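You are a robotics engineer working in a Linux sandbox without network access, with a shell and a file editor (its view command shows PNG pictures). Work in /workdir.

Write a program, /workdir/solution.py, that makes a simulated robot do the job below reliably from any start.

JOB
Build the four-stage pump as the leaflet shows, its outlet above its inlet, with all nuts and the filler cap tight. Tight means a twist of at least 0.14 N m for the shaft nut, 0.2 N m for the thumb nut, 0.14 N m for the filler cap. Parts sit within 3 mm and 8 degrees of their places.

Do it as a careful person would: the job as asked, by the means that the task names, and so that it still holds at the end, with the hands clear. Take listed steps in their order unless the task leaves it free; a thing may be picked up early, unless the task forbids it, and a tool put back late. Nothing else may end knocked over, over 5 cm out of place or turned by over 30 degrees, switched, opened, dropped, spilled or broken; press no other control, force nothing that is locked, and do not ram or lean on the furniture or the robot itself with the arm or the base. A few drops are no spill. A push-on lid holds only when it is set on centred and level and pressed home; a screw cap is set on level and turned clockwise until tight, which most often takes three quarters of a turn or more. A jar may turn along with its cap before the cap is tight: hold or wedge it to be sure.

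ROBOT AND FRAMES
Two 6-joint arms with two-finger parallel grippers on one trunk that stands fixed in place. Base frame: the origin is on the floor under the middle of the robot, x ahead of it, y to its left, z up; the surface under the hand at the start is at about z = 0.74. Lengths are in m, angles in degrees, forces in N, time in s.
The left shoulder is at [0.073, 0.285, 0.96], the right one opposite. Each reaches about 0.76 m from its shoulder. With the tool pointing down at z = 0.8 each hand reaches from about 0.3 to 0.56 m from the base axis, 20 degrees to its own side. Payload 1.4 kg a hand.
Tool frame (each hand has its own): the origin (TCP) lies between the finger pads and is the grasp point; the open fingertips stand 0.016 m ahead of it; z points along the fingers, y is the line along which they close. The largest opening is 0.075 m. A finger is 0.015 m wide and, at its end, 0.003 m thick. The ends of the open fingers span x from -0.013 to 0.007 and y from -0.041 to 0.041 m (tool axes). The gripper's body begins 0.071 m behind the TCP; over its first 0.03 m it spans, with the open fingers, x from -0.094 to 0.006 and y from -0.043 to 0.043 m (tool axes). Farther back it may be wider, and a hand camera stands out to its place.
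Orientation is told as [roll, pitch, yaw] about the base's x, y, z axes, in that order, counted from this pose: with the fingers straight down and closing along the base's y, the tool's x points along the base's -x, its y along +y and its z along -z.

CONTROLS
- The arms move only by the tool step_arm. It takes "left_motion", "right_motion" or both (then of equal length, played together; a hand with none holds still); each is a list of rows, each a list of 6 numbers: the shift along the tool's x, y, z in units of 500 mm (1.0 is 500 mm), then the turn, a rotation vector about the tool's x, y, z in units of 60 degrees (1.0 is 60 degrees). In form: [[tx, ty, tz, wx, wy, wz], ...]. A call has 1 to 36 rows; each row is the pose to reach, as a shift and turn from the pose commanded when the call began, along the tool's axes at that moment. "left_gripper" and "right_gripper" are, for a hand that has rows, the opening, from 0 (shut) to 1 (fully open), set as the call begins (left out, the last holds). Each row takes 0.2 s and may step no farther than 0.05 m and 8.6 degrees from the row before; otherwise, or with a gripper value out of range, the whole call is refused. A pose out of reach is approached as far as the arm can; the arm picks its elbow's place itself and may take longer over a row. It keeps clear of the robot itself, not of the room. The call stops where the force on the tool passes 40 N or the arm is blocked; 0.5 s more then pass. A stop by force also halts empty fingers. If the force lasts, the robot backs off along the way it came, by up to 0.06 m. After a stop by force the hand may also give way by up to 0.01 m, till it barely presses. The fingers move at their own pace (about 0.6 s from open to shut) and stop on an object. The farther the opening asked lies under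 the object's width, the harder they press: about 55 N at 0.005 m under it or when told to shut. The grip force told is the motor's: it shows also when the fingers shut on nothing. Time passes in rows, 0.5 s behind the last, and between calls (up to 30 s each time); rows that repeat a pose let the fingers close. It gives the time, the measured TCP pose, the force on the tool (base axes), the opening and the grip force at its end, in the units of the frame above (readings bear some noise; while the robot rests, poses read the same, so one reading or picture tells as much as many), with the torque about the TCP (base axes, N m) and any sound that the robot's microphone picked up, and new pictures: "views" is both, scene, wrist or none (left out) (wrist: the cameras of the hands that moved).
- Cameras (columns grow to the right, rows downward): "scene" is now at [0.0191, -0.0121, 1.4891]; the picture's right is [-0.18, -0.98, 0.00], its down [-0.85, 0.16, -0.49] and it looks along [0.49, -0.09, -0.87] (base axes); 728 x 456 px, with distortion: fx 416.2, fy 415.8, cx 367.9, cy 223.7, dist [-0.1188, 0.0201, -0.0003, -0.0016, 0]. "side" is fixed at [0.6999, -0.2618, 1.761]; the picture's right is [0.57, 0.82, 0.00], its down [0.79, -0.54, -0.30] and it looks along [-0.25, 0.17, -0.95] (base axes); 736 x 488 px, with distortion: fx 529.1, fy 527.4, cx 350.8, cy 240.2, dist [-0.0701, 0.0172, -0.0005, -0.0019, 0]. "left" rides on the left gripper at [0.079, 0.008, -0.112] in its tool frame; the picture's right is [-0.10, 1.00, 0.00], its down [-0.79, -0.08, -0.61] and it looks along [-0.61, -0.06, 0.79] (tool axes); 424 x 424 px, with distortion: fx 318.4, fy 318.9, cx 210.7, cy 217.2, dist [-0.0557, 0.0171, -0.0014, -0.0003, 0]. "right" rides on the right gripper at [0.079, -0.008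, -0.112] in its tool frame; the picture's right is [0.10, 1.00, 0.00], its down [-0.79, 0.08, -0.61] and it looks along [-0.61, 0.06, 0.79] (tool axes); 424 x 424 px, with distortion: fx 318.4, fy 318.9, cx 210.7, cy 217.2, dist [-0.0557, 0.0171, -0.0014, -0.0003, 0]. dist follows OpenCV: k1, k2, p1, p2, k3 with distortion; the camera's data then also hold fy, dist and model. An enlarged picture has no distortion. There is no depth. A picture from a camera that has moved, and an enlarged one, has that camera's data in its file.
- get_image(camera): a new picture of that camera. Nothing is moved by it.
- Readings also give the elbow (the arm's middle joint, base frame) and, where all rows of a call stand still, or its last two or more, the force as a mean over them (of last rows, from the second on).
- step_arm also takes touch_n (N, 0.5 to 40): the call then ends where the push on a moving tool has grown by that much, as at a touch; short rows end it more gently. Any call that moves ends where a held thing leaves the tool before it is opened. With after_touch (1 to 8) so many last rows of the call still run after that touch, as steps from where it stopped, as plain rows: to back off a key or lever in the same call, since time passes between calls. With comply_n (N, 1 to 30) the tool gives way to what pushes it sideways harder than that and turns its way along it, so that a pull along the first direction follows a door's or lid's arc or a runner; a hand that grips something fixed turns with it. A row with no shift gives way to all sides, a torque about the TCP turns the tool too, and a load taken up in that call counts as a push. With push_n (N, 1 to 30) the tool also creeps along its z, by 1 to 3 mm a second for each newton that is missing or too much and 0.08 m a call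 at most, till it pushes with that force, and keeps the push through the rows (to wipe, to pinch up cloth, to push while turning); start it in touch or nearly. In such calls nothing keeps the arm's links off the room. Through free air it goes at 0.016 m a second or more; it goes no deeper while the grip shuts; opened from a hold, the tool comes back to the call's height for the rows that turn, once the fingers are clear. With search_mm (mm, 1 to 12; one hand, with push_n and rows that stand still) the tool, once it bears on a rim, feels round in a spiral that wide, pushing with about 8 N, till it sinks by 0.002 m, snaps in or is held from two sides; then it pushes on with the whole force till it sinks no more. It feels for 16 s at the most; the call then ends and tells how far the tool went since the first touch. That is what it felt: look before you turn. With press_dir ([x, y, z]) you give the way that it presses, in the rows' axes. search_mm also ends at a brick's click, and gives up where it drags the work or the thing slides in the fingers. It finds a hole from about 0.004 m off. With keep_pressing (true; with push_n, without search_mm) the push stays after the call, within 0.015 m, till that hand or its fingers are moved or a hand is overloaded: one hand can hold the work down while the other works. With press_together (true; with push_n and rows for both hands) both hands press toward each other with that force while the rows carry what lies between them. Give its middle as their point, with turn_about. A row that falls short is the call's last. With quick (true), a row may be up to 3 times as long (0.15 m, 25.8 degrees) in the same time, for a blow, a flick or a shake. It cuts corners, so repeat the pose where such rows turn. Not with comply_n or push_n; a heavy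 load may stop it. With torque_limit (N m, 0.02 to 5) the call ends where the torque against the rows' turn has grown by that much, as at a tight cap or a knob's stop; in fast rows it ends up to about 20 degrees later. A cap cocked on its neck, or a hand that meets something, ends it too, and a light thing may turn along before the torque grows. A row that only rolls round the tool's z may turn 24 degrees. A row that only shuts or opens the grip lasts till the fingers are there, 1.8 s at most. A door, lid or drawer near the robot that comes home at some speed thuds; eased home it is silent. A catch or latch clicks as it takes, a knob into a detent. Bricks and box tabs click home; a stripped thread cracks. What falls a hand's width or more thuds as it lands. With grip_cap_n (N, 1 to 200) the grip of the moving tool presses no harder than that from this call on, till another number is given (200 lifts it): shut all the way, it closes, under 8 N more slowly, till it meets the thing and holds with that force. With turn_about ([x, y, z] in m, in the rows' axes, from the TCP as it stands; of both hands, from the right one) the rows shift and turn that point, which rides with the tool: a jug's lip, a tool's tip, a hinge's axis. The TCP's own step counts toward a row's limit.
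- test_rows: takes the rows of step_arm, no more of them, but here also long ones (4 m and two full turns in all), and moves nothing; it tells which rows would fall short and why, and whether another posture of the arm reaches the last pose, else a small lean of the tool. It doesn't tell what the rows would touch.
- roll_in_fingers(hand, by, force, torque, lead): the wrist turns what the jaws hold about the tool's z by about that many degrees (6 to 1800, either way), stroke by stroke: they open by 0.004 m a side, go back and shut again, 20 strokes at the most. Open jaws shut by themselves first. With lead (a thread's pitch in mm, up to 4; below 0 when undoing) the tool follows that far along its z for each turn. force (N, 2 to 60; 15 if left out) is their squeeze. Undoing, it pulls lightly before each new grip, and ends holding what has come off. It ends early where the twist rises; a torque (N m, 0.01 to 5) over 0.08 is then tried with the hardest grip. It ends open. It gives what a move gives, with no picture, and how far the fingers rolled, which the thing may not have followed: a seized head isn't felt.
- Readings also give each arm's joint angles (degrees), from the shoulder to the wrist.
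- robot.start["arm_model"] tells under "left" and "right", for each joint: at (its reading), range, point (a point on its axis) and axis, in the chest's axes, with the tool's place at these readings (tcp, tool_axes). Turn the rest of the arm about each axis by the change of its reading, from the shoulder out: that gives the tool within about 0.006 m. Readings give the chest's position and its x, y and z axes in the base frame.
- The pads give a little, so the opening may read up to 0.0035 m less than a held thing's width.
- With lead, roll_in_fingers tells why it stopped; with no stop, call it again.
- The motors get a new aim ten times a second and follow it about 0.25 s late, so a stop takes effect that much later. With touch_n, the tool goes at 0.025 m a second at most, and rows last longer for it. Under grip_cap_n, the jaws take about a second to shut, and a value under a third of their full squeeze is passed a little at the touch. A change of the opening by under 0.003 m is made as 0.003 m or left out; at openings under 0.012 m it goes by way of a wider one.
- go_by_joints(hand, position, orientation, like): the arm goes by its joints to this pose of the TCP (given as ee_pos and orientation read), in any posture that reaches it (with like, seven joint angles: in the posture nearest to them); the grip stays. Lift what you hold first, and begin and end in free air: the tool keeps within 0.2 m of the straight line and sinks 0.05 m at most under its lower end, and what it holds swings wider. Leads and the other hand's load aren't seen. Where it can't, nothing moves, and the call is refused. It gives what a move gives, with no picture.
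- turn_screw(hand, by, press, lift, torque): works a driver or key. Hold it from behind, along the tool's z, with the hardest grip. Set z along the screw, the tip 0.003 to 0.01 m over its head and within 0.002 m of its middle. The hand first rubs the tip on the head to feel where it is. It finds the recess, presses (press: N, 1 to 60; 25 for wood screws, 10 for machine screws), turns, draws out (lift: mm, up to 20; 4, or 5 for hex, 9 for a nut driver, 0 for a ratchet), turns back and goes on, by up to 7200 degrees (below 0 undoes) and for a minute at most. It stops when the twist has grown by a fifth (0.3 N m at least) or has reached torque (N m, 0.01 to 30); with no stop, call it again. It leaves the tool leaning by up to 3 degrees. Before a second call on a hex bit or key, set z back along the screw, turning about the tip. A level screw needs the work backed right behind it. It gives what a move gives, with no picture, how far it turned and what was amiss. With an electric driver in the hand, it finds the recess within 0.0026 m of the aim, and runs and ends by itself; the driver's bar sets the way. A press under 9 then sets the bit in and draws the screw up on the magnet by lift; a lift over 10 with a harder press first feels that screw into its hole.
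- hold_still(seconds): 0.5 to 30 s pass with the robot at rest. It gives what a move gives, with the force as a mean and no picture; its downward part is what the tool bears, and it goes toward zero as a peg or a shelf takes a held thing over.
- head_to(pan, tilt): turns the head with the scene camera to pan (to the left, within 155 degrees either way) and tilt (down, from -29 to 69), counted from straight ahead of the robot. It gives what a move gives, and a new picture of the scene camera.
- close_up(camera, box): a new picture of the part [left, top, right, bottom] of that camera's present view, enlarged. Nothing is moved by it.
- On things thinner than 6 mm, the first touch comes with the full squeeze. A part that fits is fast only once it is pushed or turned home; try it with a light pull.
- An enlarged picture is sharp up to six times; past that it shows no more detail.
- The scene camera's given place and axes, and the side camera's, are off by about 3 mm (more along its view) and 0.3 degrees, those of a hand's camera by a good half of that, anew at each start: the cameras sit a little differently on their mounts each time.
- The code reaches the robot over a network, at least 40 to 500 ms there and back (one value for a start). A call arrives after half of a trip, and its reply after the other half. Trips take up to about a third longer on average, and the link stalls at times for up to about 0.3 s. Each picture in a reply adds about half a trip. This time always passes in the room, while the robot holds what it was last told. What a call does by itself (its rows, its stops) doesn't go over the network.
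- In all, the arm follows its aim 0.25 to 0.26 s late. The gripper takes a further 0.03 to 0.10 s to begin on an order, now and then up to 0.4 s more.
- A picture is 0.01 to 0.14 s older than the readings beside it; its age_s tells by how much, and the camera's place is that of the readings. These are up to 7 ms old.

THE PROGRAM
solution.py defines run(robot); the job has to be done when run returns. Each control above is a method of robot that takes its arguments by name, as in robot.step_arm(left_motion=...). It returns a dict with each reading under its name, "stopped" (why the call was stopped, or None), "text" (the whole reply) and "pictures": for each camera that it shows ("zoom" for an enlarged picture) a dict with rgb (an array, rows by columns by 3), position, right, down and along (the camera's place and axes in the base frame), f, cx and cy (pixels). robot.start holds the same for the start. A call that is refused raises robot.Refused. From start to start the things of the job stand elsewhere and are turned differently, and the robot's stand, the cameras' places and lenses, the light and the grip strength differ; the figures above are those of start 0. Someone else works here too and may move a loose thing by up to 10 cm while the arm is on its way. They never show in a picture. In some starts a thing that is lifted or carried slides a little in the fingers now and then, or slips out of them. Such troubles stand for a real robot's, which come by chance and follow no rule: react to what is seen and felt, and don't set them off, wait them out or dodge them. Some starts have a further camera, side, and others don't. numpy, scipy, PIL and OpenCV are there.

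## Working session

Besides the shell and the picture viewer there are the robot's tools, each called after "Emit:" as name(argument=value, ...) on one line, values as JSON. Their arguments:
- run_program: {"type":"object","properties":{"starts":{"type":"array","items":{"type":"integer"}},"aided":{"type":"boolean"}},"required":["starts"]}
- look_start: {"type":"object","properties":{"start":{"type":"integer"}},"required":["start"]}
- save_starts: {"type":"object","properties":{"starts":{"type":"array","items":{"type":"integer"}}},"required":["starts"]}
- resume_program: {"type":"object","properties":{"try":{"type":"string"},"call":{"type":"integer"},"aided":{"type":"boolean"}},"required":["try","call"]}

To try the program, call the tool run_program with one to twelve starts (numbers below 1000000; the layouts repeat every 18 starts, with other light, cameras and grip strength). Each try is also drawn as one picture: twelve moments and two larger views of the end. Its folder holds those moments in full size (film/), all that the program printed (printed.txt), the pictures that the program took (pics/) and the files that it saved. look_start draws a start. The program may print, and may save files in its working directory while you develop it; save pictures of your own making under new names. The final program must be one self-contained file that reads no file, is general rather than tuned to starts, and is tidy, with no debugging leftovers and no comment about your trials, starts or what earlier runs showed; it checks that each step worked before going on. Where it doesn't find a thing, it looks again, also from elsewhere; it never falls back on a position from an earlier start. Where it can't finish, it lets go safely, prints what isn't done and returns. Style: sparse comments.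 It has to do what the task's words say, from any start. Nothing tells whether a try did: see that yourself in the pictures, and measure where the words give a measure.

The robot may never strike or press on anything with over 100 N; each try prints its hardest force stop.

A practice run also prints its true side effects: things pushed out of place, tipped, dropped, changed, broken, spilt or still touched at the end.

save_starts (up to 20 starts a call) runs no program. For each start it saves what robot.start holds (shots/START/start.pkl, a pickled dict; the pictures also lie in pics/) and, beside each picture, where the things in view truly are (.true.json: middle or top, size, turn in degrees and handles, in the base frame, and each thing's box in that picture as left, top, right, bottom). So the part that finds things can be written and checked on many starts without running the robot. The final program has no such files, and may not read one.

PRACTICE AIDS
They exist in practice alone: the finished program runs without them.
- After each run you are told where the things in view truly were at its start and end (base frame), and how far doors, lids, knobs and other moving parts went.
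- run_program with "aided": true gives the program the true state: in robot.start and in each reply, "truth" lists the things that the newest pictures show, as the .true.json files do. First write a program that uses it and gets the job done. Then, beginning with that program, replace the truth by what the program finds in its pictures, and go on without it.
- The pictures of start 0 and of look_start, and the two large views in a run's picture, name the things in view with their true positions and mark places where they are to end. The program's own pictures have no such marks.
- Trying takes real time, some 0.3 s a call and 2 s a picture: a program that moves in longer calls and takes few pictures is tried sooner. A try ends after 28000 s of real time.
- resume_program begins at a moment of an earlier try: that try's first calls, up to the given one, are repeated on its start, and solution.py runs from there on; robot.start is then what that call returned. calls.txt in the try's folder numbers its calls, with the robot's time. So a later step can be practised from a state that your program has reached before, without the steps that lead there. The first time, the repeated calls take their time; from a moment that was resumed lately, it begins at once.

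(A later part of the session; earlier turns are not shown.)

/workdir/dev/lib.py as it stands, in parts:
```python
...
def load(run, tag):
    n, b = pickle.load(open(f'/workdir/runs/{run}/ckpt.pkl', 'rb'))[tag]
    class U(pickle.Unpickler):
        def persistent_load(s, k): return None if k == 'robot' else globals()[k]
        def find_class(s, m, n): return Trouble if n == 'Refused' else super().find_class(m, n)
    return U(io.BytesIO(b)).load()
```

Emit:
run_program(starts=[415,404,405,410,413,416,417,400,401,402,403,406])

```text
start 415: the program ran to its end; ended at 2423 s after 1491 calls; force stops 0; side effects: none; picture: runs/051_start415/film.png
truly, at the start (base frame, m): shaft seal middle [0.391, -0.181, 0.749], turned -85.0 degrees; impeller middle [0.568, -0.205, 0.746], turned -156.0 degrees; shaft sleeve middle [0.396, -0.233, 0.75], turned -85.0 degrees; diffuser middle [0.39, 0.383, 0.754], turned -40.0 degrees; impeller middle [0.604, -0.007, 0.746], turned 23.0 degrees; shaft sleeve middle [0.4, -0.286, 0.75], turned -85.0 degrees; diffuser middle [0.481, 0.247, 0.754], turned -103.0 degrees; impeller middle [0.358, -0.024, 0.746], turned 153.0 degrees; shaft sleeve middle [0.404, -0.339, 0.75], turned -85.0 degrees; diffuser middle [0.601, 0.207, 0.754], turned 73.0 degrees; impeller middle [0.622, -0.303, 0.746], turned 113.0 degrees; diffuser middle [0.541, 0.411, 0.754], turned -68.0 degrees; outlet head middle [0.356, 0.223, 0.76], turned -126.0 degrees; rod collar middle [0.336, -0.185, 0.748], turned -85.0 degrees; rod collar middle [0.341, -0.238, 0.748], turned -85.0 degrees; shaft nut middle [0.409, -0.392, 0.751], turned -85.0 degrees
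truly, at the end (base frame, m): shaft seal middle [0.49, 0.0, 0.791], turned -107.0 degrees; impeller middle [0.49, 0.0, 0.851], turned -155.0 degrees; shaft sleeve middle [0.49, 0.0, 0.863], turned -83.0 degrees; diffuser middle [0.49, 0.0, 0.854], turned -57.0 degrees; impeller middle [0.49, 0.0, 0.875], turned -37.0 degrees; shaft sleeve middle [0.49, 0.0, 0.815], turned -93.0 degrees; diffuser middle [0.489, 0.0, 0.806], turned -90.0 degrees; impeller middle [0.49, 0.0, 0.803], turned -152.0 degrees; shaft sleeve middle [0.49, 0.0, 0.839], turned -55.0 degrees; diffuser middle [0.489, 0.0, 0.83], turned 78.0 degrees; impeller middle [0.49, 0.0, 0.827], turned 87.0 degrees; diffuser middle [0.49, 0.0, 0.878], turned -144.0 degrees; outlet head middle [0.482, 0.0, 0.908], turned -92.0 degrees; rod collar middle [0.492, 0.05, 0.916], turned -36.0 degrees; rod collar middle [0.489, -0.05, 0.916], turned -108.0 degrees; shaft nut middle [0.49, 0.0, 0.888], turned -105.0 degrees
Setback with the sleeve: the sleeve is not where it was.

start 404: the program ran to its end; ended at 2302 s after 1499 calls; force stops 0; side effects: none; picture: runs/051_start404/film.png
truly, at the start (base frame, m): shaft seal middle [0.527, -0.122, 0.749], turned -93.0 degrees; impeller middle [0.685, -0.139, 0.746], turned 148.0 degrees; shaft sleeve middle [0.523, -0.175, 0.75], turned -93.0 degrees; diffuser middle [0.659, 0.218, 0.754], turned -31.0 degrees; impeller middle [0.618, -0.243, 0.746], turned -174.0 degrees; shaft sleeve middle [0.52, -0.228, 0.75], turned -93.0 degrees; diffuser middle [0.429, 0.116, 0.754], turned -5.0 degrees; impeller middle [0.481, -0.027, 0.746], turned 123.0 degrees; shaft sleeve middle [0.517, -0.281, 0.75], turned -93.0 degrees; diffuser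 middle [0.573, 0.336, 0.754], turned -47.0 degrees; impeller middle [0.737, -0.278, 0.746], turned -41.0 degrees; diffuser middle [0.712, 0.402, 0.754], turned -122.0 degrees; outlet head middle [0.459, 0.295, 0.76], turned -73.0 degrees; rod collar middle [0.472, -0.119, 0.748], turned -93.0 degrees; rod collar middle [0.469, -0.172, 0.748], turned -93.0 degrees; shaft nut middle [0.514, -0.334, 0.751], turned -93.0 degrees
truly, at the end (base frame, m): shaft seal middle [0.59, 0.05, 0.791], turned -55.0 degrees; impeller middle [0.59, 0.05, 0.875], turned -157.0 degrees; shaft sleeve middle [0.59, 0.05, 0.863], turned -94.0 degrees; diffuser middle [0.59, 0.05, 0.854], turned -39.0 degrees; impeller middle [0.59, 0.05, 0.827], turned -93.0 degrees; shaft sleeve middle [0.59, 0.05, 0.815], turned -101.0 degrees; diffuser middle [0.59, 0.05, 0.806], turned 18.0 degrees; impeller middle [0.59, 0.05, 0.803], turned 148.0 degrees; shaft sleeve middle [0.59, 0.049, 0.839], turned -84.0 degrees; diffuser middle [0.59, 0.05, 0.83], turned -50.0 degrees; impeller middle [0.59, 0.05, 0.851], turned -35.0 degrees; diffuser middle [0.589, 0.05, 0.878], turned -133.0 degrees; outlet head middle [0.581, 0.05, 0.908], turned -92.0 degrees; rod collar middle [0.592, 0.1, 0.916], turned -58.0 degrees; rod collar middle [0.588, 0.0, 0.916], turned -97.0 degrees; thumb nut middle [0.592, 0.1, 0.927], turned -109.0 degrees

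start 405: the program ran to its end; ended at 3024 s after 1515 calls; force stops 0; side effects: none; picture: runs/051_start405/film.png
truly, at the start (base frame, m): shaft seal middle [0.481, -0.108, 0.749], turned -82.0 degrees; impeller middle [0.629, -0.137, 0.746], turned -109.0 degrees; shaft sleeve middle [0.489, -0.16, 0.75], turned -82.0 degrees; diffuser middle [0.494, 0.224, 0.754], turned -47.0 degrees; impeller middle [0.425, 0.001, 0.746], turned 96.0 degrees; shaft sleeve middle [0.496, -0.212, 0.75], turned -82.0 degrees; diffuser middle [0.656, 0.222, 0.754], turned -166.0 degrees; impeller middle [0.656, 0.049, 0.746], turned 123.0 degrees; shaft sleeve middle [0.504, -0.265, 0.75], turned -82.0 degrees; diffuser middle [0.387, 0.09, 0.754], turned 119.0 degrees; impeller middle [0.663, -0.252, 0.746], turned -63.0 degrees; diffuser middle [0.761, 0.316, 0.754], turned 72.0 degrees; outlet head middle [0.491, 0.356, 0.76], turned 63.0 degrees; rod collar middle [0.427, -0.115, 0.748], turned -82.0 degrees; rod collar middle [0.434, -0.168, 0.748], turned -82.0 degrees; shaft nut middle [0.512, -0.317, 0.751], turned -82.0 degrees
truly, at the end (base frame, m): shaft seal middle [0.54, 0.05, 0.791], turned -39.0 degrees; impeller middle [0.54, 0.05, 0.827], turned -34.0 degrees; shaft sleeve middle [0.54, 0.05, 0.815], turned -46.0 degrees; diffuser middle [0.54, 0.05, 0.806], turned -42.0 degrees; impeller middle [0.54, 0.05, 0.803], turned 87.0 degrees; shaft sleeve middle [0.54, 0.05, 0.863], turned -84.0 degrees; diffuser middle [0.54, 0.05, 0.854], turned -160.0 degrees; impeller middle [0.54, 0.05, 0.875], turned -157.0 degrees; shaft sleeve middle [0.54, 0.05, 0.839], turned -80.0 degrees; diffuser middle [0.54, 0.05, 0.83], turned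 153.0 degrees; impeller middle [0.54, 0.05, 0.851], turned 24.0 degrees; diffuser middle [0.54, 0.05, 0.878], turned 71.0 degrees; outlet head middle [0.532, 0.05, 0.908], turned -92.0 degrees; rod collar middle [0.542, 0.1, 0.916], turned -45.0 degrees; rod collar middle [0.539, 0.0, 0.916], turned -97.0 degrees; shaft nut middle [0.54, 0.05, 0.888], turned -110.0 degrees
Setback with the impeller: the impeller is not where it was.

start 410: the program ran to its end; ended at 2362 s after 1483 calls; force stops 0; side effects: none; picture: runs/051_start410/film.png
truly, at the start (base frame, m): shaft seal middle [0.437, -0.165, 0.749], turned -84.0 degrees; impeller middle [0.404, -0.063, 0.746], turned 7.0 degrees; shaft sleeve middle [0.442, -0.218, 0.75], turned -84.0 degrees; diffuser middle [0.409, 0.282, 0.754], turned -31.0 degrees; impeller middle [0.743, -0.341, 0.746], turned 42.0 degrees; shaft sleeve middle [0.447, -0.27, 0.75], turned -84.0 degrees; diffuser middle [0.6, 0.28, 0.754], turned 115.0 degrees; impeller middle [0.566, -0.273, 0.746], turned 52.0 degrees; shaft sleeve middle [0.453, -0.323, 0.75], turned -84.0 degrees; diffuser middle [0.537, 0.175, 0.754], turned 7.0 degrees; impeller middle [0.723, -0.232, 0.746], turned -19.0 degrees; diffuser middle [0.731, 0.32, 0.754], turned 1.0 degrees; outlet head middle [0.376, 0.136, 0.76], turned -45.0 degrees; rod collar middle [0.382, -0.171, 0.748], turned -84.0 degrees; rod collar middle [0.387, -0.223, 0.748], turned -84.0 degrees; shaft nut middle [0.458, -0.376, 0.751], turned -84.0 degrees
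truly, at the end (base frame, m): shaft seal middle [0.54, 0.0, 0.791], turned -106.0 degrees; impeller middle [0.54, 0.0, 0.803], turned -32.0 degrees; shaft sleeve middle [0.54, 0.0, 0.839], turned -94.0 degrees; diffuser middle [0.54, 0.0, 0.83], turned -28.0 degrees; impeller middle [0.54, 0.0, 0.875], turned 23.0 degrees; shaft sleeve middle [0.54, 0.0, 0.815], turned -88.0 degrees; diffuser middle [0.54, -0.001, 0.854], turned 117.0 degrees; impeller middle [0.54, 0.0, 0.827], turned 27.0 degrees; shaft sleeve middle [0.54, 0.0, 0.863], turned -89.0 degrees; diffuser middle [0.539, 0.0, 0.806], turned 19.0 degrees; impeller middle [0.54, 0.0, 0.851], turned -37.0 degrees; diffuser middle [0.54, 0.0, 0.878], turned 0.0 degrees; outlet head middle [0.532, 0.0, 0.908], turned -93.0 degrees; rod collar middle [0.542, 0.05, 0.916], turned -40.0 degrees; rod collar middle [0.538, -0.05, 0.916], turned -89.0 degrees; shaft nut middle [0.54, 0.0, 0.888], turned -117.0 degrees

start 413: the program ran to its end; ended at 3011 s after 1498 calls; force stops 0; side effects: none; picture: runs/051_start413/film.png
truly, at the start (base frame, m): shaft seal middle [0.493, -0.044, 0.749], turned -97.0 degrees; impeller middle [0.686, 0.242, 0.746], turned 64.0 degrees; shaft sleeve middle [0.487, -0.096, 0.75], turned -97.0 degrees; diffuser middle [0.568, 0.287, 0.754], turned -155.0 degrees; impeller middle [0.623, -0.256, 0.746], turned -103.0 degrees; shaft sleeve middle [0.481, -0.149, 0.75], turned -97.0 degrees; diffuser middle [0.457, 0.368, 0.754], turned 43.0 degrees; impeller middle [0.611, -0.135, 0.746], turned 1.0 degrees; shaft sleeve middle [0.475, -0.202, 0.75], turned -97.0 degrees; diffuser middle [0.585, 0.414, 0.754], turned -35.0 degrees; impeller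 middle [0.757, -0.169, 0.746], turned 155.0 degrees; diffuser middle [0.653, -0.042, 0.754], turned -178.0 degrees; outlet head middle [0.416, 0.101, 0.76], turned -31.0 degrees; rod collar middle [0.439, -0.037, 0.748], turned -97.0 degrees; rod collar middle [0.433, -0.09, 0.748], turned -97.0 degrees; shaft nut middle [0.468, -0.254, 0.751], turned -97.0 degrees
truly, at the end (base frame, m): shaft seal middle [0.59, 0.1, 0.791], turned -63.0 degrees; impeller middle [0.59, 0.1, 0.851], turned 87.0 degrees; shaft sleeve middle [0.59, 0.1, 0.815], turned -63.0 degrees; diffuser middle [0.59, 0.101, 0.83], turned -156.0 degrees; impeller middle [0.59, 0.1, 0.803], turned -33.0 degrees; shaft sleeve middle [0.59, 0.1, 0.839], turned -59.0 degrees; diffuser middle [0.59, 0.1, 0.806], turned 31.0 degrees; impeller middle [0.59, 0.1, 0.827], turned 86.0 degrees; shaft sleeve middle [0.59, 0.1, 0.863], turned -63.0 degrees; diffuser middle [0.59, 0.1, 0.854], turned -44.0 degrees; impeller middle [0.59, 0.1, 0.875], turned 143.0 degrees; diffuser middle [0.59, 0.1, 0.878], turned -140.0 degrees; outlet head middle [0.581, 0.1, 0.908], turned -93.0 degrees; rod collar middle [0.592, 0.15, 0.916], turned -55.0 degrees; rod collar middle [0.589, 0.05, 0.916], turned -56.0 degrees; shaft nut middle [0.59, 0.1, 0.888], turned -129.0 degrees

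start 416: the program ran to its end; ended at 2298 s after 1487 calls; force stops 0; side effects: none; picture: runs/051_start416/film.png
truly, at the start (base frame, m): shaft seal middle [0.392, -0.102, 0.749], turned -97.0 degrees; impeller middle [0.528, -0.309, 0.746], turned 138.0 degrees; shaft sleeve middle [0.386, -0.154, 0.75], turned -97.0 degrees; diffuser middle [0.607, 0.069, 0.754], turned 36.0 degrees; impeller middle [0.58, -0.104, 0.746], turned -177.0 degrees; shaft sleeve middle [0.38, -0.207, 0.75], turned -97.0 degrees; diffuser middle [0.521, 0.368, 0.754], turned -73.0 degrees; impeller middle [0.326, 0.048, 0.746], turned -7.0 degrees; shaft sleeve middle [0.373, -0.26, 0.75], turned -97.0 degrees; diffuser middle [0.749, 0.331, 0.754], turned -72.0 degrees; impeller middle [0.523, -0.233, 0.746], turned 87.0 degrees; diffuser middle [0.592, 0.19, 0.754], turned 82.0 degrees; outlet head middle [0.376, 0.231, 0.76], turned 143.0 degrees; rod collar middle [0.338, -0.095, 0.748], turned -97.0 degrees; rod collar middle [0.331, -0.148, 0.748], turned -97.0 degrees; shaft nut middle [0.367, -0.312, 0.751], turned -97.0 degrees
truly, at the end (base frame, m): shaft seal middle [0.49, 0.05, 0.791], turned -55.0 degrees; impeller middle [0.49, 0.05, 0.875], turned 143.0 degrees; shaft sleeve middle [0.49, 0.05, 0.815], turned -45.0 degrees; diffuser middle [0.489, 0.05, 0.83], turned 77.0 degrees; impeller middle [0.49, 0.05, 0.827], turned 146.0 degrees; shaft sleeve middle [0.49, 0.05, 0.863], turned -124.0 degrees; diffuser middle [0.489, 0.05, 0.806], turned -70.0 degrees; impeller middle [0.49, 0.05, 0.803], turned -33.0 degrees; shaft sleeve middle [0.49, 0.05, 0.839], turned -96.0 degrees; diffuser middle [0.49, 0.05, 0.878], turned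 -70.0 degrees; impeller middle [0.49, 0.05, 0.851], turned 84.0 degrees; diffuser middle [0.489, 0.05, 0.854], turned 99.0 degrees; outlet head middle [0.482, 0.05, 0.908], turned -92.0 degrees; rod collar middle [0.492, 0.1, 0.916], turned -55.0 degrees; rod collar middle [0.489, 0.0, 0.916], turned -52.0 degrees; thumb nut middle [0.492, 0.1, 0.927], turned -70.0 degrees
Setback with the diffuser: the diffuser is not on its post.

start 417: the program ran to its end; ended at 2637 s after 1366 calls; force stops 0; side effects: none; picture: runs/051_start417/film.png
truly, at the start (base frame, m): shaft seal middle [0.391, -0.051, 0.749], turned -88.0 degrees; impeller middle [0.344, 0.05, 0.746], turned 39.0 degrees; shaft sleeve middle [0.393, -0.104, 0.75], turned -88.0 degrees; diffuser middle [0.598, 0.103, 0.754], turned -172.0 degrees; impeller middle [0.517, -0.332, 0.746], turned 83.0 degrees; shaft sleeve middle [0.395, -0.157, 0.75], turned -88.0 degrees; diffuser middle [0.504, 0.48, 0.754], turned 64.0 degrees; impeller middle [0.602, 0.018, 0.746], turned 15.0 degrees; shaft sleeve middle [0.397, -0.21, 0.75], turned -88.0 degrees; diffuser middle [0.376, 0.144, 0.754], turned 119.0 degrees; impeller middle [0.638, -0.124, 0.746], turned 85.0 degrees; diffuser middle [0.458, 0.289, 0.754], turned -51.0 degrees; outlet head middle [0.312, 0.368, 0.76], turned 147.0 degrees; rod collar middle [0.336, -0.053, 0.748], turned -88.0 degrees; rod collar middle [0.338, -0.106, 0.748], turned -88.0 degrees; shaft nut middle [0.398, -0.263, 0.751], turned -88.0 degrees
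truly, at the end (base frame, m): shaft seal middle [0.49, 0.1, 0.791], turned -46.0 degrees; impeller middle [0.49, 0.1, 0.803], turned 29.0 degrees; shaft sleeve middle [0.49, 0.1, 0.815], turned -47.0 degrees; diffuser middle [0.491, 0.1, 0.878], turned 166.0 degrees; impeller middle [0.49, 0.1, 0.827], turned 87.0 degrees; shaft sleeve middle [0.49, 0.1, 0.839], turned -42.0 degrees; diffuser middle [0.49, 0.101, 0.806], turned 43.0 degrees; impeller middle [0.49, 0.1, 0.875], turned 23.0 degrees; shaft sleeve middle [0.49, 0.1, 0.863], turned -41.0 degrees; diffuser middle [0.491, 0.1, 0.854], turned 77.0 degrees; impeller middle [0.49, 0.1, 0.851], turned 86.0 degrees; diffuser middle [0.491, 0.101, 0.83], turned -54.0 degrees; outlet head middle [0.482, 0.1, 0.908], turned -92.0 degrees; rod collar middle [0.492, 0.15, 0.916], turned -45.0 degrees; rod collar middle [0.489, 0.05, 0.916], turned -34.0 degrees; shaft nut middle [0.49, 0.1, 0.888], turned -115.0 degrees

start 400: the program ran to its end; ended at 2449 s after 1483 calls; force stops 0; side effects: none; picture: runs/051_start400/film.png
truly, at the start (base frame, m): shaft seal middle [0.478, -0.044, 0.749], turned -88.0 degrees; impeller middle [0.335, 0.171, 0.746], turned 124.0 degrees; shaft sleeve middle [0.479, -0.097, 0.75], turned -88.0 degrees; diffuser middle [0.548, 0.411, 0.754], turned 89.0 degrees; impeller middle [0.287, -0.248, 0.746], turned -170.0 degrees; shaft sleeve middle [0.481, -0.15, 0.75], turned -88.0 degrees; diffuser middle [0.318, 0.332, 0.754], turned 67.0 degrees; impeller middle [0.6, 0.188, 0.746], turned 98.0 degrees; shaft sleeve middle [0.482, -0.203, 0.75], turned -88.0 degrees; diffuser middle [0.345, 0.052, 0.754], turned -33.0 degrees; impeller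 middle [0.617, 0.044, 0.746], turned 179.0 degrees; diffuser middle [0.672, 0.359, 0.754], turned -111.0 degrees; outlet head middle [0.45, 0.286, 0.76], turned -23.0 degrees; rod collar middle [0.423, -0.046, 0.748], turned -88.0 degrees; rod collar middle [0.424, -0.099, 0.748], turned -88.0 degrees; shaft nut middle [0.484, -0.256, 0.751], turned -88.0 degrees
truly, at the end (base frame, m): shaft seal middle [0.49, 0.1, 0.791], turned -80.0 degrees; impeller middle [0.49, 0.1, 0.803], turned 88.0 degrees; shaft sleeve middle [0.491, 0.1, 0.815], turned -62.0 degrees; diffuser middle [0.49, 0.101, 0.83], turned 75.0 degrees; impeller middle [0.49, 0.1, 0.851], turned -95.0 degrees; shaft sleeve middle [0.49, 0.1, 0.839], turned -48.0 degrees; diffuser middle [0.49, 0.101, 0.854], turned 12.0 degrees; impeller middle [0.49, 0.1, 0.827], turned 28.0 degrees; shaft sleeve middle [0.49, 0.1, 0.863], turned -86.0 degrees; diffuser middle [0.49, 0.1, 0.806], turned 10.0 degrees; impeller middle [0.49, 0.1, 0.875], turned 143.0 degrees; diffuser middle [0.49, 0.101, 0.878], turned -118.0 degrees; outlet head middle [0.482, 0.101, 0.908], turned -93.0 degrees; rod collar middle [0.492, 0.15, 0.916], turned -62.0 degrees; rod collar middle [0.488, 0.05, 0.916], turned -48.0 degrees; shaft nut middle [0.49, 0.1, 0.888], turned -120.0 degrees
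Setback with the diffuser: the diffuser is not where it was.

start 401: the program ran to its end; ended at 2241 s after 1352 calls; force stops 0; side effects: none; picture: runs/051_start401/film.png
truly, at the start (base frame, m): shaft seal middle [0.381, -0.015, 0.749], turned -85.0 degrees; impeller middle [0.641, 0.141, 0.746], turned 40.0 degrees; shaft sleeve middle [0.386, -0.067, 0.75], turned -85.0 degrees; diffuser middle [0.618, 0.544, 0.754], turned -167.0 degrees; impeller middle [0.564, 0.032, 0.746], turned 5.0 degrees; shaft sleeve middle [0.391, -0.12, 0.75], turned -85.0 degrees; diffuser middle [0.645, 0.43, 0.754], turned 76.0 degrees; impeller middle [0.637, 0.034, 0.746], turned 78.0 degrees; shaft sleeve middle [0.396, -0.173, 0.75], turned -85.0 degrees; diffuser middle [0.446, 0.311, 0.754], turned 5.0 degrees; impeller middle [0.611, -0.045, 0.746], turned 115.0 degrees; diffuser middle [0.394, 0.425, 0.754], turned -60.0 degrees; outlet head middle [0.331, 0.226, 0.76], turned 64.0 degrees; rod collar middle [0.326, -0.02, 0.748], turned -85.0 degrees; rod collar middle [0.331, -0.073, 0.748], turned -85.0 degrees; shaft nut middle [0.401, -0.226, 0.751], turned -85.0 degrees
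truly, at the end (base frame, m): shaft seal middle [0.49, 0.15, 0.791], turned -42.0 degrees; impeller middle [0.49, 0.15, 0.851], turned 83.0 degrees; shaft sleeve middle [0.49, 0.15, 0.863], turned -82.0 degrees; diffuser middle [0.491, 0.15, 0.878], turned 166.0 degrees; impeller middle [0.49, 0.15, 0.827], turned -32.0 degrees; shaft sleeve middle [0.49, 0.15, 0.815], turned -31.0 degrees; diffuser middle [0.491, 0.15, 0.854], turned 59.0 degrees; impeller middle [0.49, 0.15, 0.875], turned 83.0 degrees; shaft sleeve middle [0.49, 0.15, 0.839], turned -32.0 degrees; diffuser middle [0.49, 0.15, 0.83], turned -3.0 degrees; impeller middle [0.49, 0.15, 0.803], turned 89.0 degrees; diffuser middle [0.49, 0.15, 0.806], turned -82.0 degrees; outlet head middle [0.482, 0.15, 0.908], turned -92.0 degrees; rod collar middle [0.492, 0.2, 0.916], turned -44.0 degrees; rod collar middle [0.489, 0.1, 0.916], turned -37.0 degrees; shaft nut middle [0.49, 0.15, 0.888], turned -70.0 degrees

start 402: the program ran to its end; ended at 2377 s after 1286 calls; force stops 0; side effects: none; picture: runs/051_start402/film.png
truly, at the start (base frame, m): shaft seal middle [0.435, -0.132, 0.749], turned -94.0 degrees; impeller middle [0.609, -0.064, 0.746], turned -83.0 degrees; shaft sleeve middle [0.431, -0.185, 0.75], turned -94.0 degrees; diffuser middle [0.51, 0.296, 0.754], turned -83.0 degrees; impeller middle [0.543, -0.275, 0.746], turned -43.0 degrees; shaft sleeve middle [0.427, -0.238, 0.75], turned -94.0 degrees; diffuser middle [0.361, 0.143, 0.754], turned 180.0 degrees; impeller middle [0.613, 0.022, 0.746], turned 146.0 degrees; shaft sleeve middle [0.423, -0.291, 0.75], turned -94.0 degrees; diffuser middle [0.46, 0.211, 0.754], turned -164.0 degrees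; impeller middle [0.565, 0.18, 0.746], turned -17.0 degrees; diffuser middle [0.639, 0.326, 0.754], turned -36.0 degrees; outlet head middle [0.364, 0.354, 0.76], turned -153.0 degrees; rod collar middle [0.381, -0.128, 0.748], turned -94.0 degrees; rod collar middle [0.377, -0.181, 0.748], turned -94.0 degrees; shaft nut middle [0.419, -0.344, 0.751], turned -94.0 degrees
truly, at the end (base frame, m): shaft seal middle [0.49, 0.05, 0.791], turned -48.0 degrees; impeller middle [0.49, 0.05, 0.851], turned -92.0 degrees; shaft sleeve middle [0.49, 0.05, 0.815], turned -48.0 degrees; diffuser middle [0.491, 0.05, 0.83], turned -89.0 degrees; impeller middle [0.49, 0.05, 0.827], turned -31.0 degrees; shaft sleeve middle [0.49, 0.049, 0.863], turned -94.0 degrees; diffuser middle [0.491, 0.049, 0.854], turned 148.0 degrees; impeller middle [0.49, 0.05, 0.875], turned -157.0 degrees; shaft sleeve middle [0.49, 0.05, 0.839], turned -81.0 degrees; diffuser middle [0.49, 0.05, 0.806], turned -150.0 degrees; impeller middle [0.49, 0.05, 0.803], turned -92.0 degrees; diffuser middle [0.491, 0.049, 0.878], turned -91.0 degrees; outlet head middle [0.482, 0.05, 0.908], turned -92.0 degrees; rod collar middle [0.492, 0.1, 0.916], turned -53.0 degrees; rod collar middle [0.489, 0.0, 0.916], turned -46.0 degrees; shaft nut middle [0.49, 0.05, 0.888], turned -132.0 degrees

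start 403: the program ran to its end; ended at 2244 s after 1299 calls; force stops 0; side effects: none; picture: runs/051_start403/film.png
truly, at the start (base frame, m): shaft seal middle [0.285, -0.036, 0.749], turned -88.0 degrees; impeller middle [0.403, -0.049, 0.746], turned -103.0 degrees; shaft sleeve middle [0.287, -0.088, 0.75], turned -88.0 degrees; diffuser middle [0.525, 0.22, 0.754], turned -175.0 degrees; impeller middle [0.454, -0.204, 0.746], turned -126.0 degrees; shaft sleeve middle [0.289, -0.141, 0.75], turned -88.0 degrees; diffuser middle [0.439, 0.388, 0.754], turned -100.0 degrees; impeller middle [0.487, -0.084, 0.746], turned 0.0 degrees; shaft sleeve middle [0.291, -0.194, 0.75], turned -88.0 degrees; diffuser middle [0.272, 0.468, 0.754], turned -4.0 degrees; impeller middle [0.497, 0.054, 0.746], turned -150.0 degrees; diffuser middle [0.528, 0.388, 0.754], turned -6.0 degrees; outlet head middle [0.223, 0.29, 0.76], turned -37.0 degrees; rod collar middle [0.23, -0.037, 0.748], turned -88.0 degrees; rod collar middle [0.232, -0.09, 0.748], turned -88.0 degrees; shaft nut middle [0.293, -0.247, 0.751], turned -88.0 degrees
truly, at the end (base frame, m): shaft seal middle [0.39, 0.15, 0.791], turned -25.0 degrees; impeller middle [0.39, 0.15, 0.803], turned -152.0 degrees; shaft sleeve middle [0.39, 0.15, 0.815], turned -33.0 degrees; diffuser middle [0.39, 0.15, 0.854], turned 138.0 degrees; impeller middle [0.39, 0.15, 0.875], turned -97.0 degrees; shaft sleeve middle [0.39, 0.15, 0.839], turned -34.0 degrees; diffuser middle [0.39, 0.15, 0.806], turned -116.0 degrees; impeller middle [0.39, 0.15, 0.851], turned 25.0 degrees; shaft sleeve middle [0.39, 0.15, 0.863], turned -29.0 degrees; diffuser middle [0.39, 0.15, 0.878], turned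 -121.0 degrees; impeller middle [0.39, 0.15, 0.827], turned -154.0 degrees; diffuser middle [0.39, 0.15, 0.83], turned -14.0 degrees; outlet head middle [0.382, 0.15, 0.908], turned -92.0 degrees; rod collar middle [0.388, 0.1, 0.916], turned -2.0 degrees; rod collar middle [0.392, 0.2, 0.916], turned -11.0 degrees; shaft nut middle [0.39, 0.15, 0.888], turned -62.0 degrees
Setback with the impeller: the impeller is not where it was.

start 406: the program ran to its end; ended at 2093 s after 1195 calls; force stops 0; side effects: none; picture: runs/051_start406/film.png
truly, at the start (base frame, m): shaft seal middle [0.388, -0.035, 0.749], turned -91.0 degrees; impeller middle [0.326, 0.212, 0.746], turned 96.0 degrees; shaft sleeve middle [0.386, -0.088, 0.75], turned -91.0 degrees; diffuser middle [0.645, 0.094, 0.754], turned 165.0 degrees; impeller middle [0.502, -0.211, 0.746], turned 143.0 degrees; shaft sleeve middle [0.385, -0.141, 0.75], turned -91.0 degrees; diffuser middle [0.542, 0.234, 0.754], turned -14.0 degrees; impeller middle [0.599, -0.077, 0.746], turned -5.0 degrees; shaft sleeve middle [0.384, -0.194, 0.75], turned -91.0 degrees; diffuser middle [0.651, 0.445, 0.754], turned -73.0 degrees; impeller middle [0.622, -0.226, 0.746], turned -65.0 degrees; diffuser middle [0.535, 0.411, 0.754], turned 122.0 degrees; outlet head middle [0.355, 0.324, 0.76], turned -67.0 degrees; rod collar middle [0.333, -0.034, 0.748], turned -91.0 degrees; rod collar middle [0.331, -0.087, 0.748], turned -91.0 degrees; shaft nut middle [0.382, -0.247, 0.751], turned -91.0 degrees
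truly, at the end (base frame, m): shaft seal middle [0.49, 0.1, 0.791], turned -47.0 degrees; impeller middle [0.49, 0.1, 0.803], turned 28.0 degrees; shaft sleeve middle [0.49, 0.1, 0.815], turned -43.0 degrees; diffuser middle [0.49, 0.1, 0.878], turned 134.0 degrees; impeller middle [0.49, 0.1, 0.875], turned 83.0 degrees; shaft sleeve middle [0.49, 0.1, 0.839], turned -46.0 degrees; diffuser middle [0.49, 0.101, 0.83], turned -10.0 degrees; impeller middle [0.49, 0.1, 0.827], turned -33.0 degrees; shaft sleeve middle [0.49, 0.1, 0.863], turned -44.0 degrees; diffuser middle [0.489, 0.1, 0.854], turned -89.0 degrees; impeller middle [0.49, 0.1, 0.851], turned -95.0 degrees; diffuser middle [0.49, 0.1, 0.806], turned 105.0 degrees; outlet head middle [0.482, 0.1, 0.908], turned -92.0 degrees; rod collar middle [0.492, 0.15, 0.916], turned -43.0 degrees; rod collar middle [0.489, 0.05, 0.916], turned -40.0 degrees; shaft nut middle [0.49, 0.1, 0.888], turned -64.0 degrees
```

```bash
cd /workdir && for d in runs/051_*; do echo "$d: $(cat $d/printed.txt | tr '\n' ' ')"; done; cat /tmp/ends.py; python3 /tmp/ends.py '051_*'; ls runs/051_start416; grep -n -i "thud\|left the tool\|slip" runs/051_*/calls.txt | head
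```

```text
runs/051_start400: Setback with the diffuser: the diffuser is not where it was. 
runs/051_start401: 
runs/051_start402: 
runs/051_start403: Setback with the impeller: the impeller is not where it was. 
runs/051_start404: 
runs/051_start405: Setback with the impeller: the impeller is not where it was. 
runs/051_start406: 
runs/051_start410: 
runs/051_start413: 
runs/051_start415: Setback with the sleeve: the sleeve is not where it was. 
runs/051_start416: Setback with the diffuser: the diffuser is not on its post. 
runs/051_start417: 
import sys,glob,cv2,numpy as np,os
T=[]
for d in sorted(glob.glob('/workdir/runs/'+sys.argv[1])):
    P=sorted(glob.glob(d+'/pics/*zoom.png'),key=lambda p:int(os.path.basename(p).split('_')[0]))
    im=cv2.imread(P[-1]); h,w=im.shape[:2]; im=im[:,w//2-h*3//8:w//2+h*3//8]
    im=cv2.resize(im,(330,440),interpolation=cv2.INTER_AREA); cv2.putText(im,d.split('start')[-1],(5,20),0,.7,(0,0,255),2); T.append(im)
while len(T)%4: T.append(T[0]*0)
cv2.imwrite('/tmp/m.png',np.vstack([np.hstack(T[i:i+4]) for i in range(0,len(T),4)]))
calls.txt
film
film.png
pics
printed.txt
solution.py
```

View /tmp/m.png

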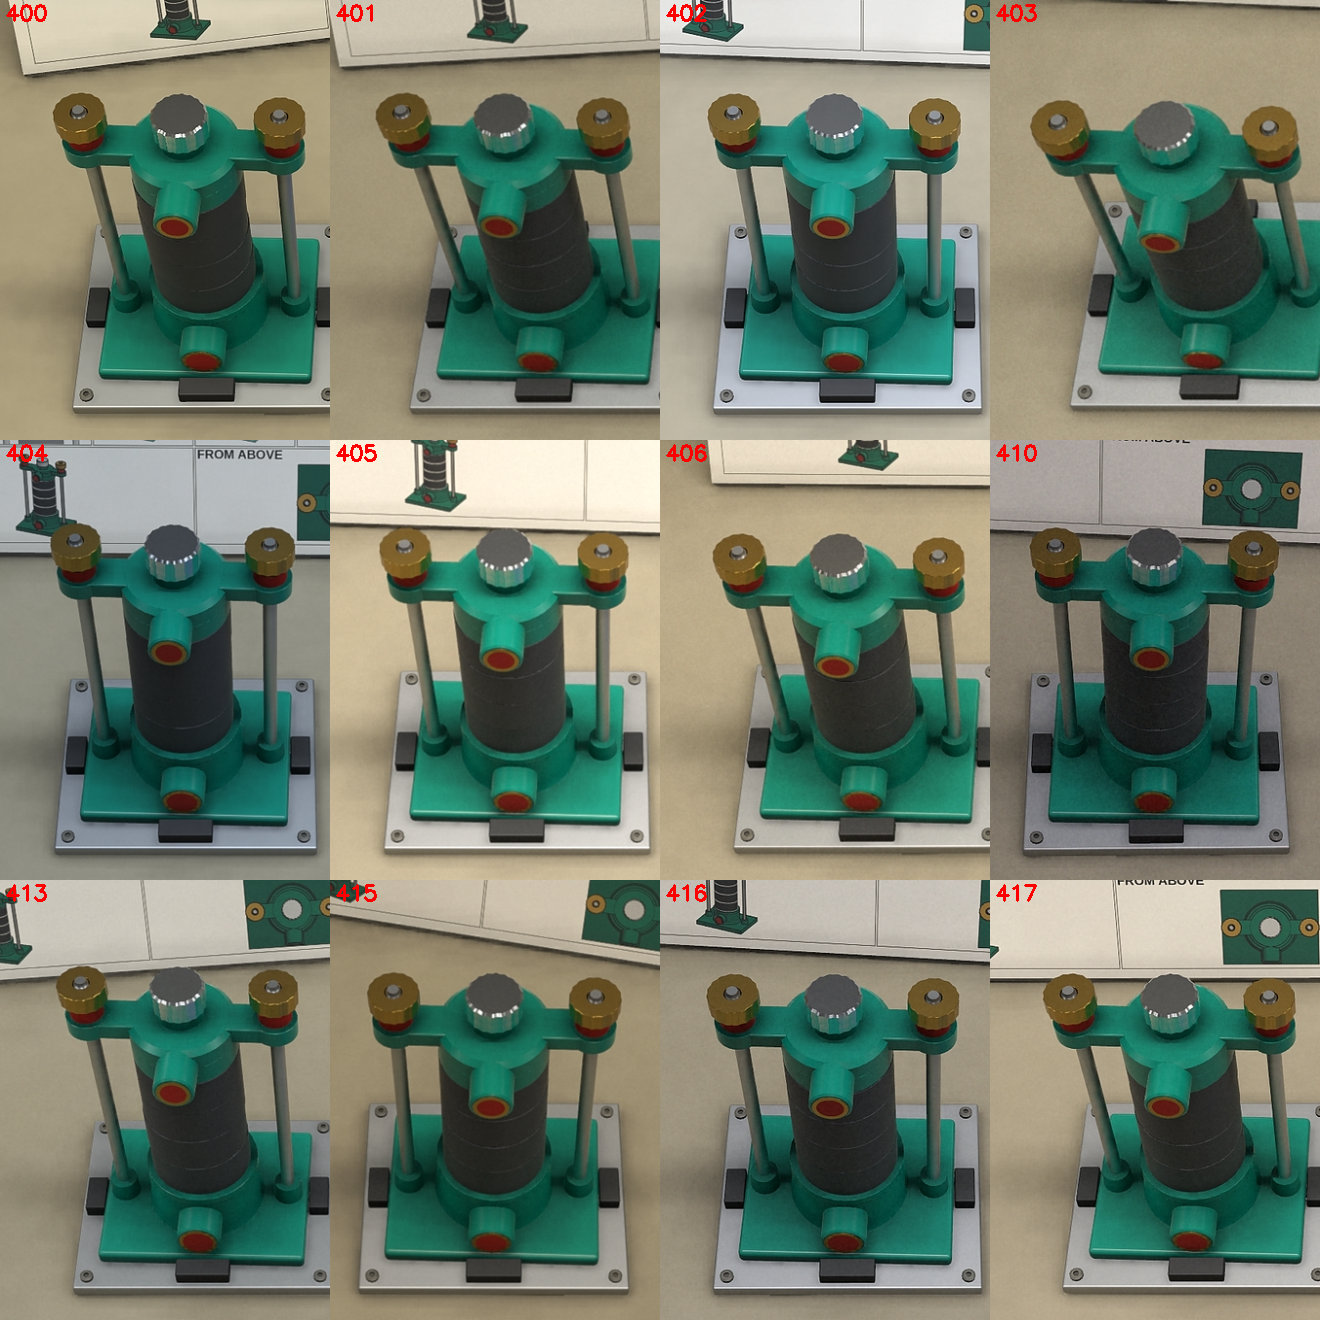

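```bash
cd /workdir/runs/051_start416 && head -5 calls.txt && grep -n "close_up" calls.txt | grep scene | head -80 | cut -c1-160; ls pics | head -5; ls pics | wc -l
```

```text
1 1.8 s go_by_joints
2 3.3 s go_by_joints
3 4.4 s head_to
4 4.5 s close_up
5 4.7 s close_up
000_left.json
000_left.png
000_right.json
000_right.png
000_scene.json
852
```

```bash
cd /workdir/runs/051_start416 && python3 - <<'E'
import glob,json,os,numpy as np
P=sorted(glob.glob('pics/*.json'),key=lambda p:int(os.path.basename(p).split('_')[0]))
s=''
for p in P:
    d=json.load(open(p)); 
    pos=d.get('position')
    n=os.path.basename(p)[:-5]
    s+= n.split('_')[0]+('H' if pos[2]>1.4 else ('L' if pos[1]>0.05 else 'R'))+' ' if pos and (pos[2]>1.4) else ''
print(s)
print(json.load(open(P[10])).keys())
E
awk '{print $4}' calls.txt | sort | uniq -c; sed -n '100,104p' calls.txt
```

```text
000H 000H 003H 004H 005H 006H 007H 008H 009H 010H 011H 012H 013H 014H 015H 017H 018H 019H 020H 021H 022H 023H 024H 025H 026H 028H 029H 064H 065H 066H 105H 106H 107H 108H 156H 157H 158H 210H 211H 212H 213H 313H 314H 315H 316H 328H 329H 330H 332H 333H 334H 335H 336H 337H 338H 396H 397H 398H 436H 437H 438H 474H 475H 476H 477H 521H 522H 523H 525H 569H 570H 571H 572H 605H 606H 607H 608H 652H 653H 654H 655H 703H 704H 705H 706H 707H 863H 864H 865H 866H 867H 912H 913H 914H 915H 916H 956H 957H 958H 959H 1009H 1010H 1011H 1012H 1013H 1047H 1048H 1049H 1050H 1051H 1180H 1181H 1182H 1183H 1427H 1428H 1429H 1430H 1431H 1558H 
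dict_keys(['position', 'right', 'down', 'along', 'f', 'cx', 'cy', 'age_s'])
    421 close_up
      5 go_by_joints
      1 head_to
   1060 step_arm
100 111.1 s step_arm
101 112.6 s step_arm
102 114.4 s step_arm
103 115.3 s step_arm
104 116.9 s step_arm
```

```bash
cd /workdir/runs/051_start416 && python3 - <<'E'
import glob,os,cv2,numpy as np
P=sorted(glob.glob('pics/*.png'),key=lambda p:int(os.path.basename(p).split('_')[0]))
Q=[p for p in P if 262<=int(os.path.basename(p).split('_')[0])<=345]
print([os.path.basename(p)[:-4] for p in Q])
T=[]
for p in Q:
    im=cv2.imread(p); h,w=im.shape[:2]; s=220/max(h,w); im=cv2.resize(im,None,fx=s,fy=s,interpolation=cv2.INTER_AREA)
    c=np.zeros((220,220,3),np.uint8); c[:im.shape[0],:im.shape[1]]=im[:220,:220]
    cv2.putText(c,os.path.basename(p)[:3],(3,16),0,.55,(0,0,255),2); T.append(c)
while len(T)%6: T.append(T[0]*0)
cv2.imwrite('/tmp/m.png',np.vstack([np.hstack(T[i:i+6]) for i in range(0,len(T),6)]))
E
```

```text
['300_zoom', '301_zoom', '302_zoom', '303_zoom', '305_zoom', '306_zoom', '307_zoom', '308_zoom', '313_zoom', '314_zoom', '315_zoom', '316_zoom', '318_zoom', '319_zoom', '320_zoom', '321_zoom', '323_zoom', '324_zoom', '325_zoom', '326_zoom', '328_zoom', '329_zoom', '330_zoom', '332_zoom', '333_zoom', '334_zoom', '335_zoom', '336_zoom', '337_zoom', '338_zoom', '340_zoom', '341_zoom', '342_zoom', '345_zoom']
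```

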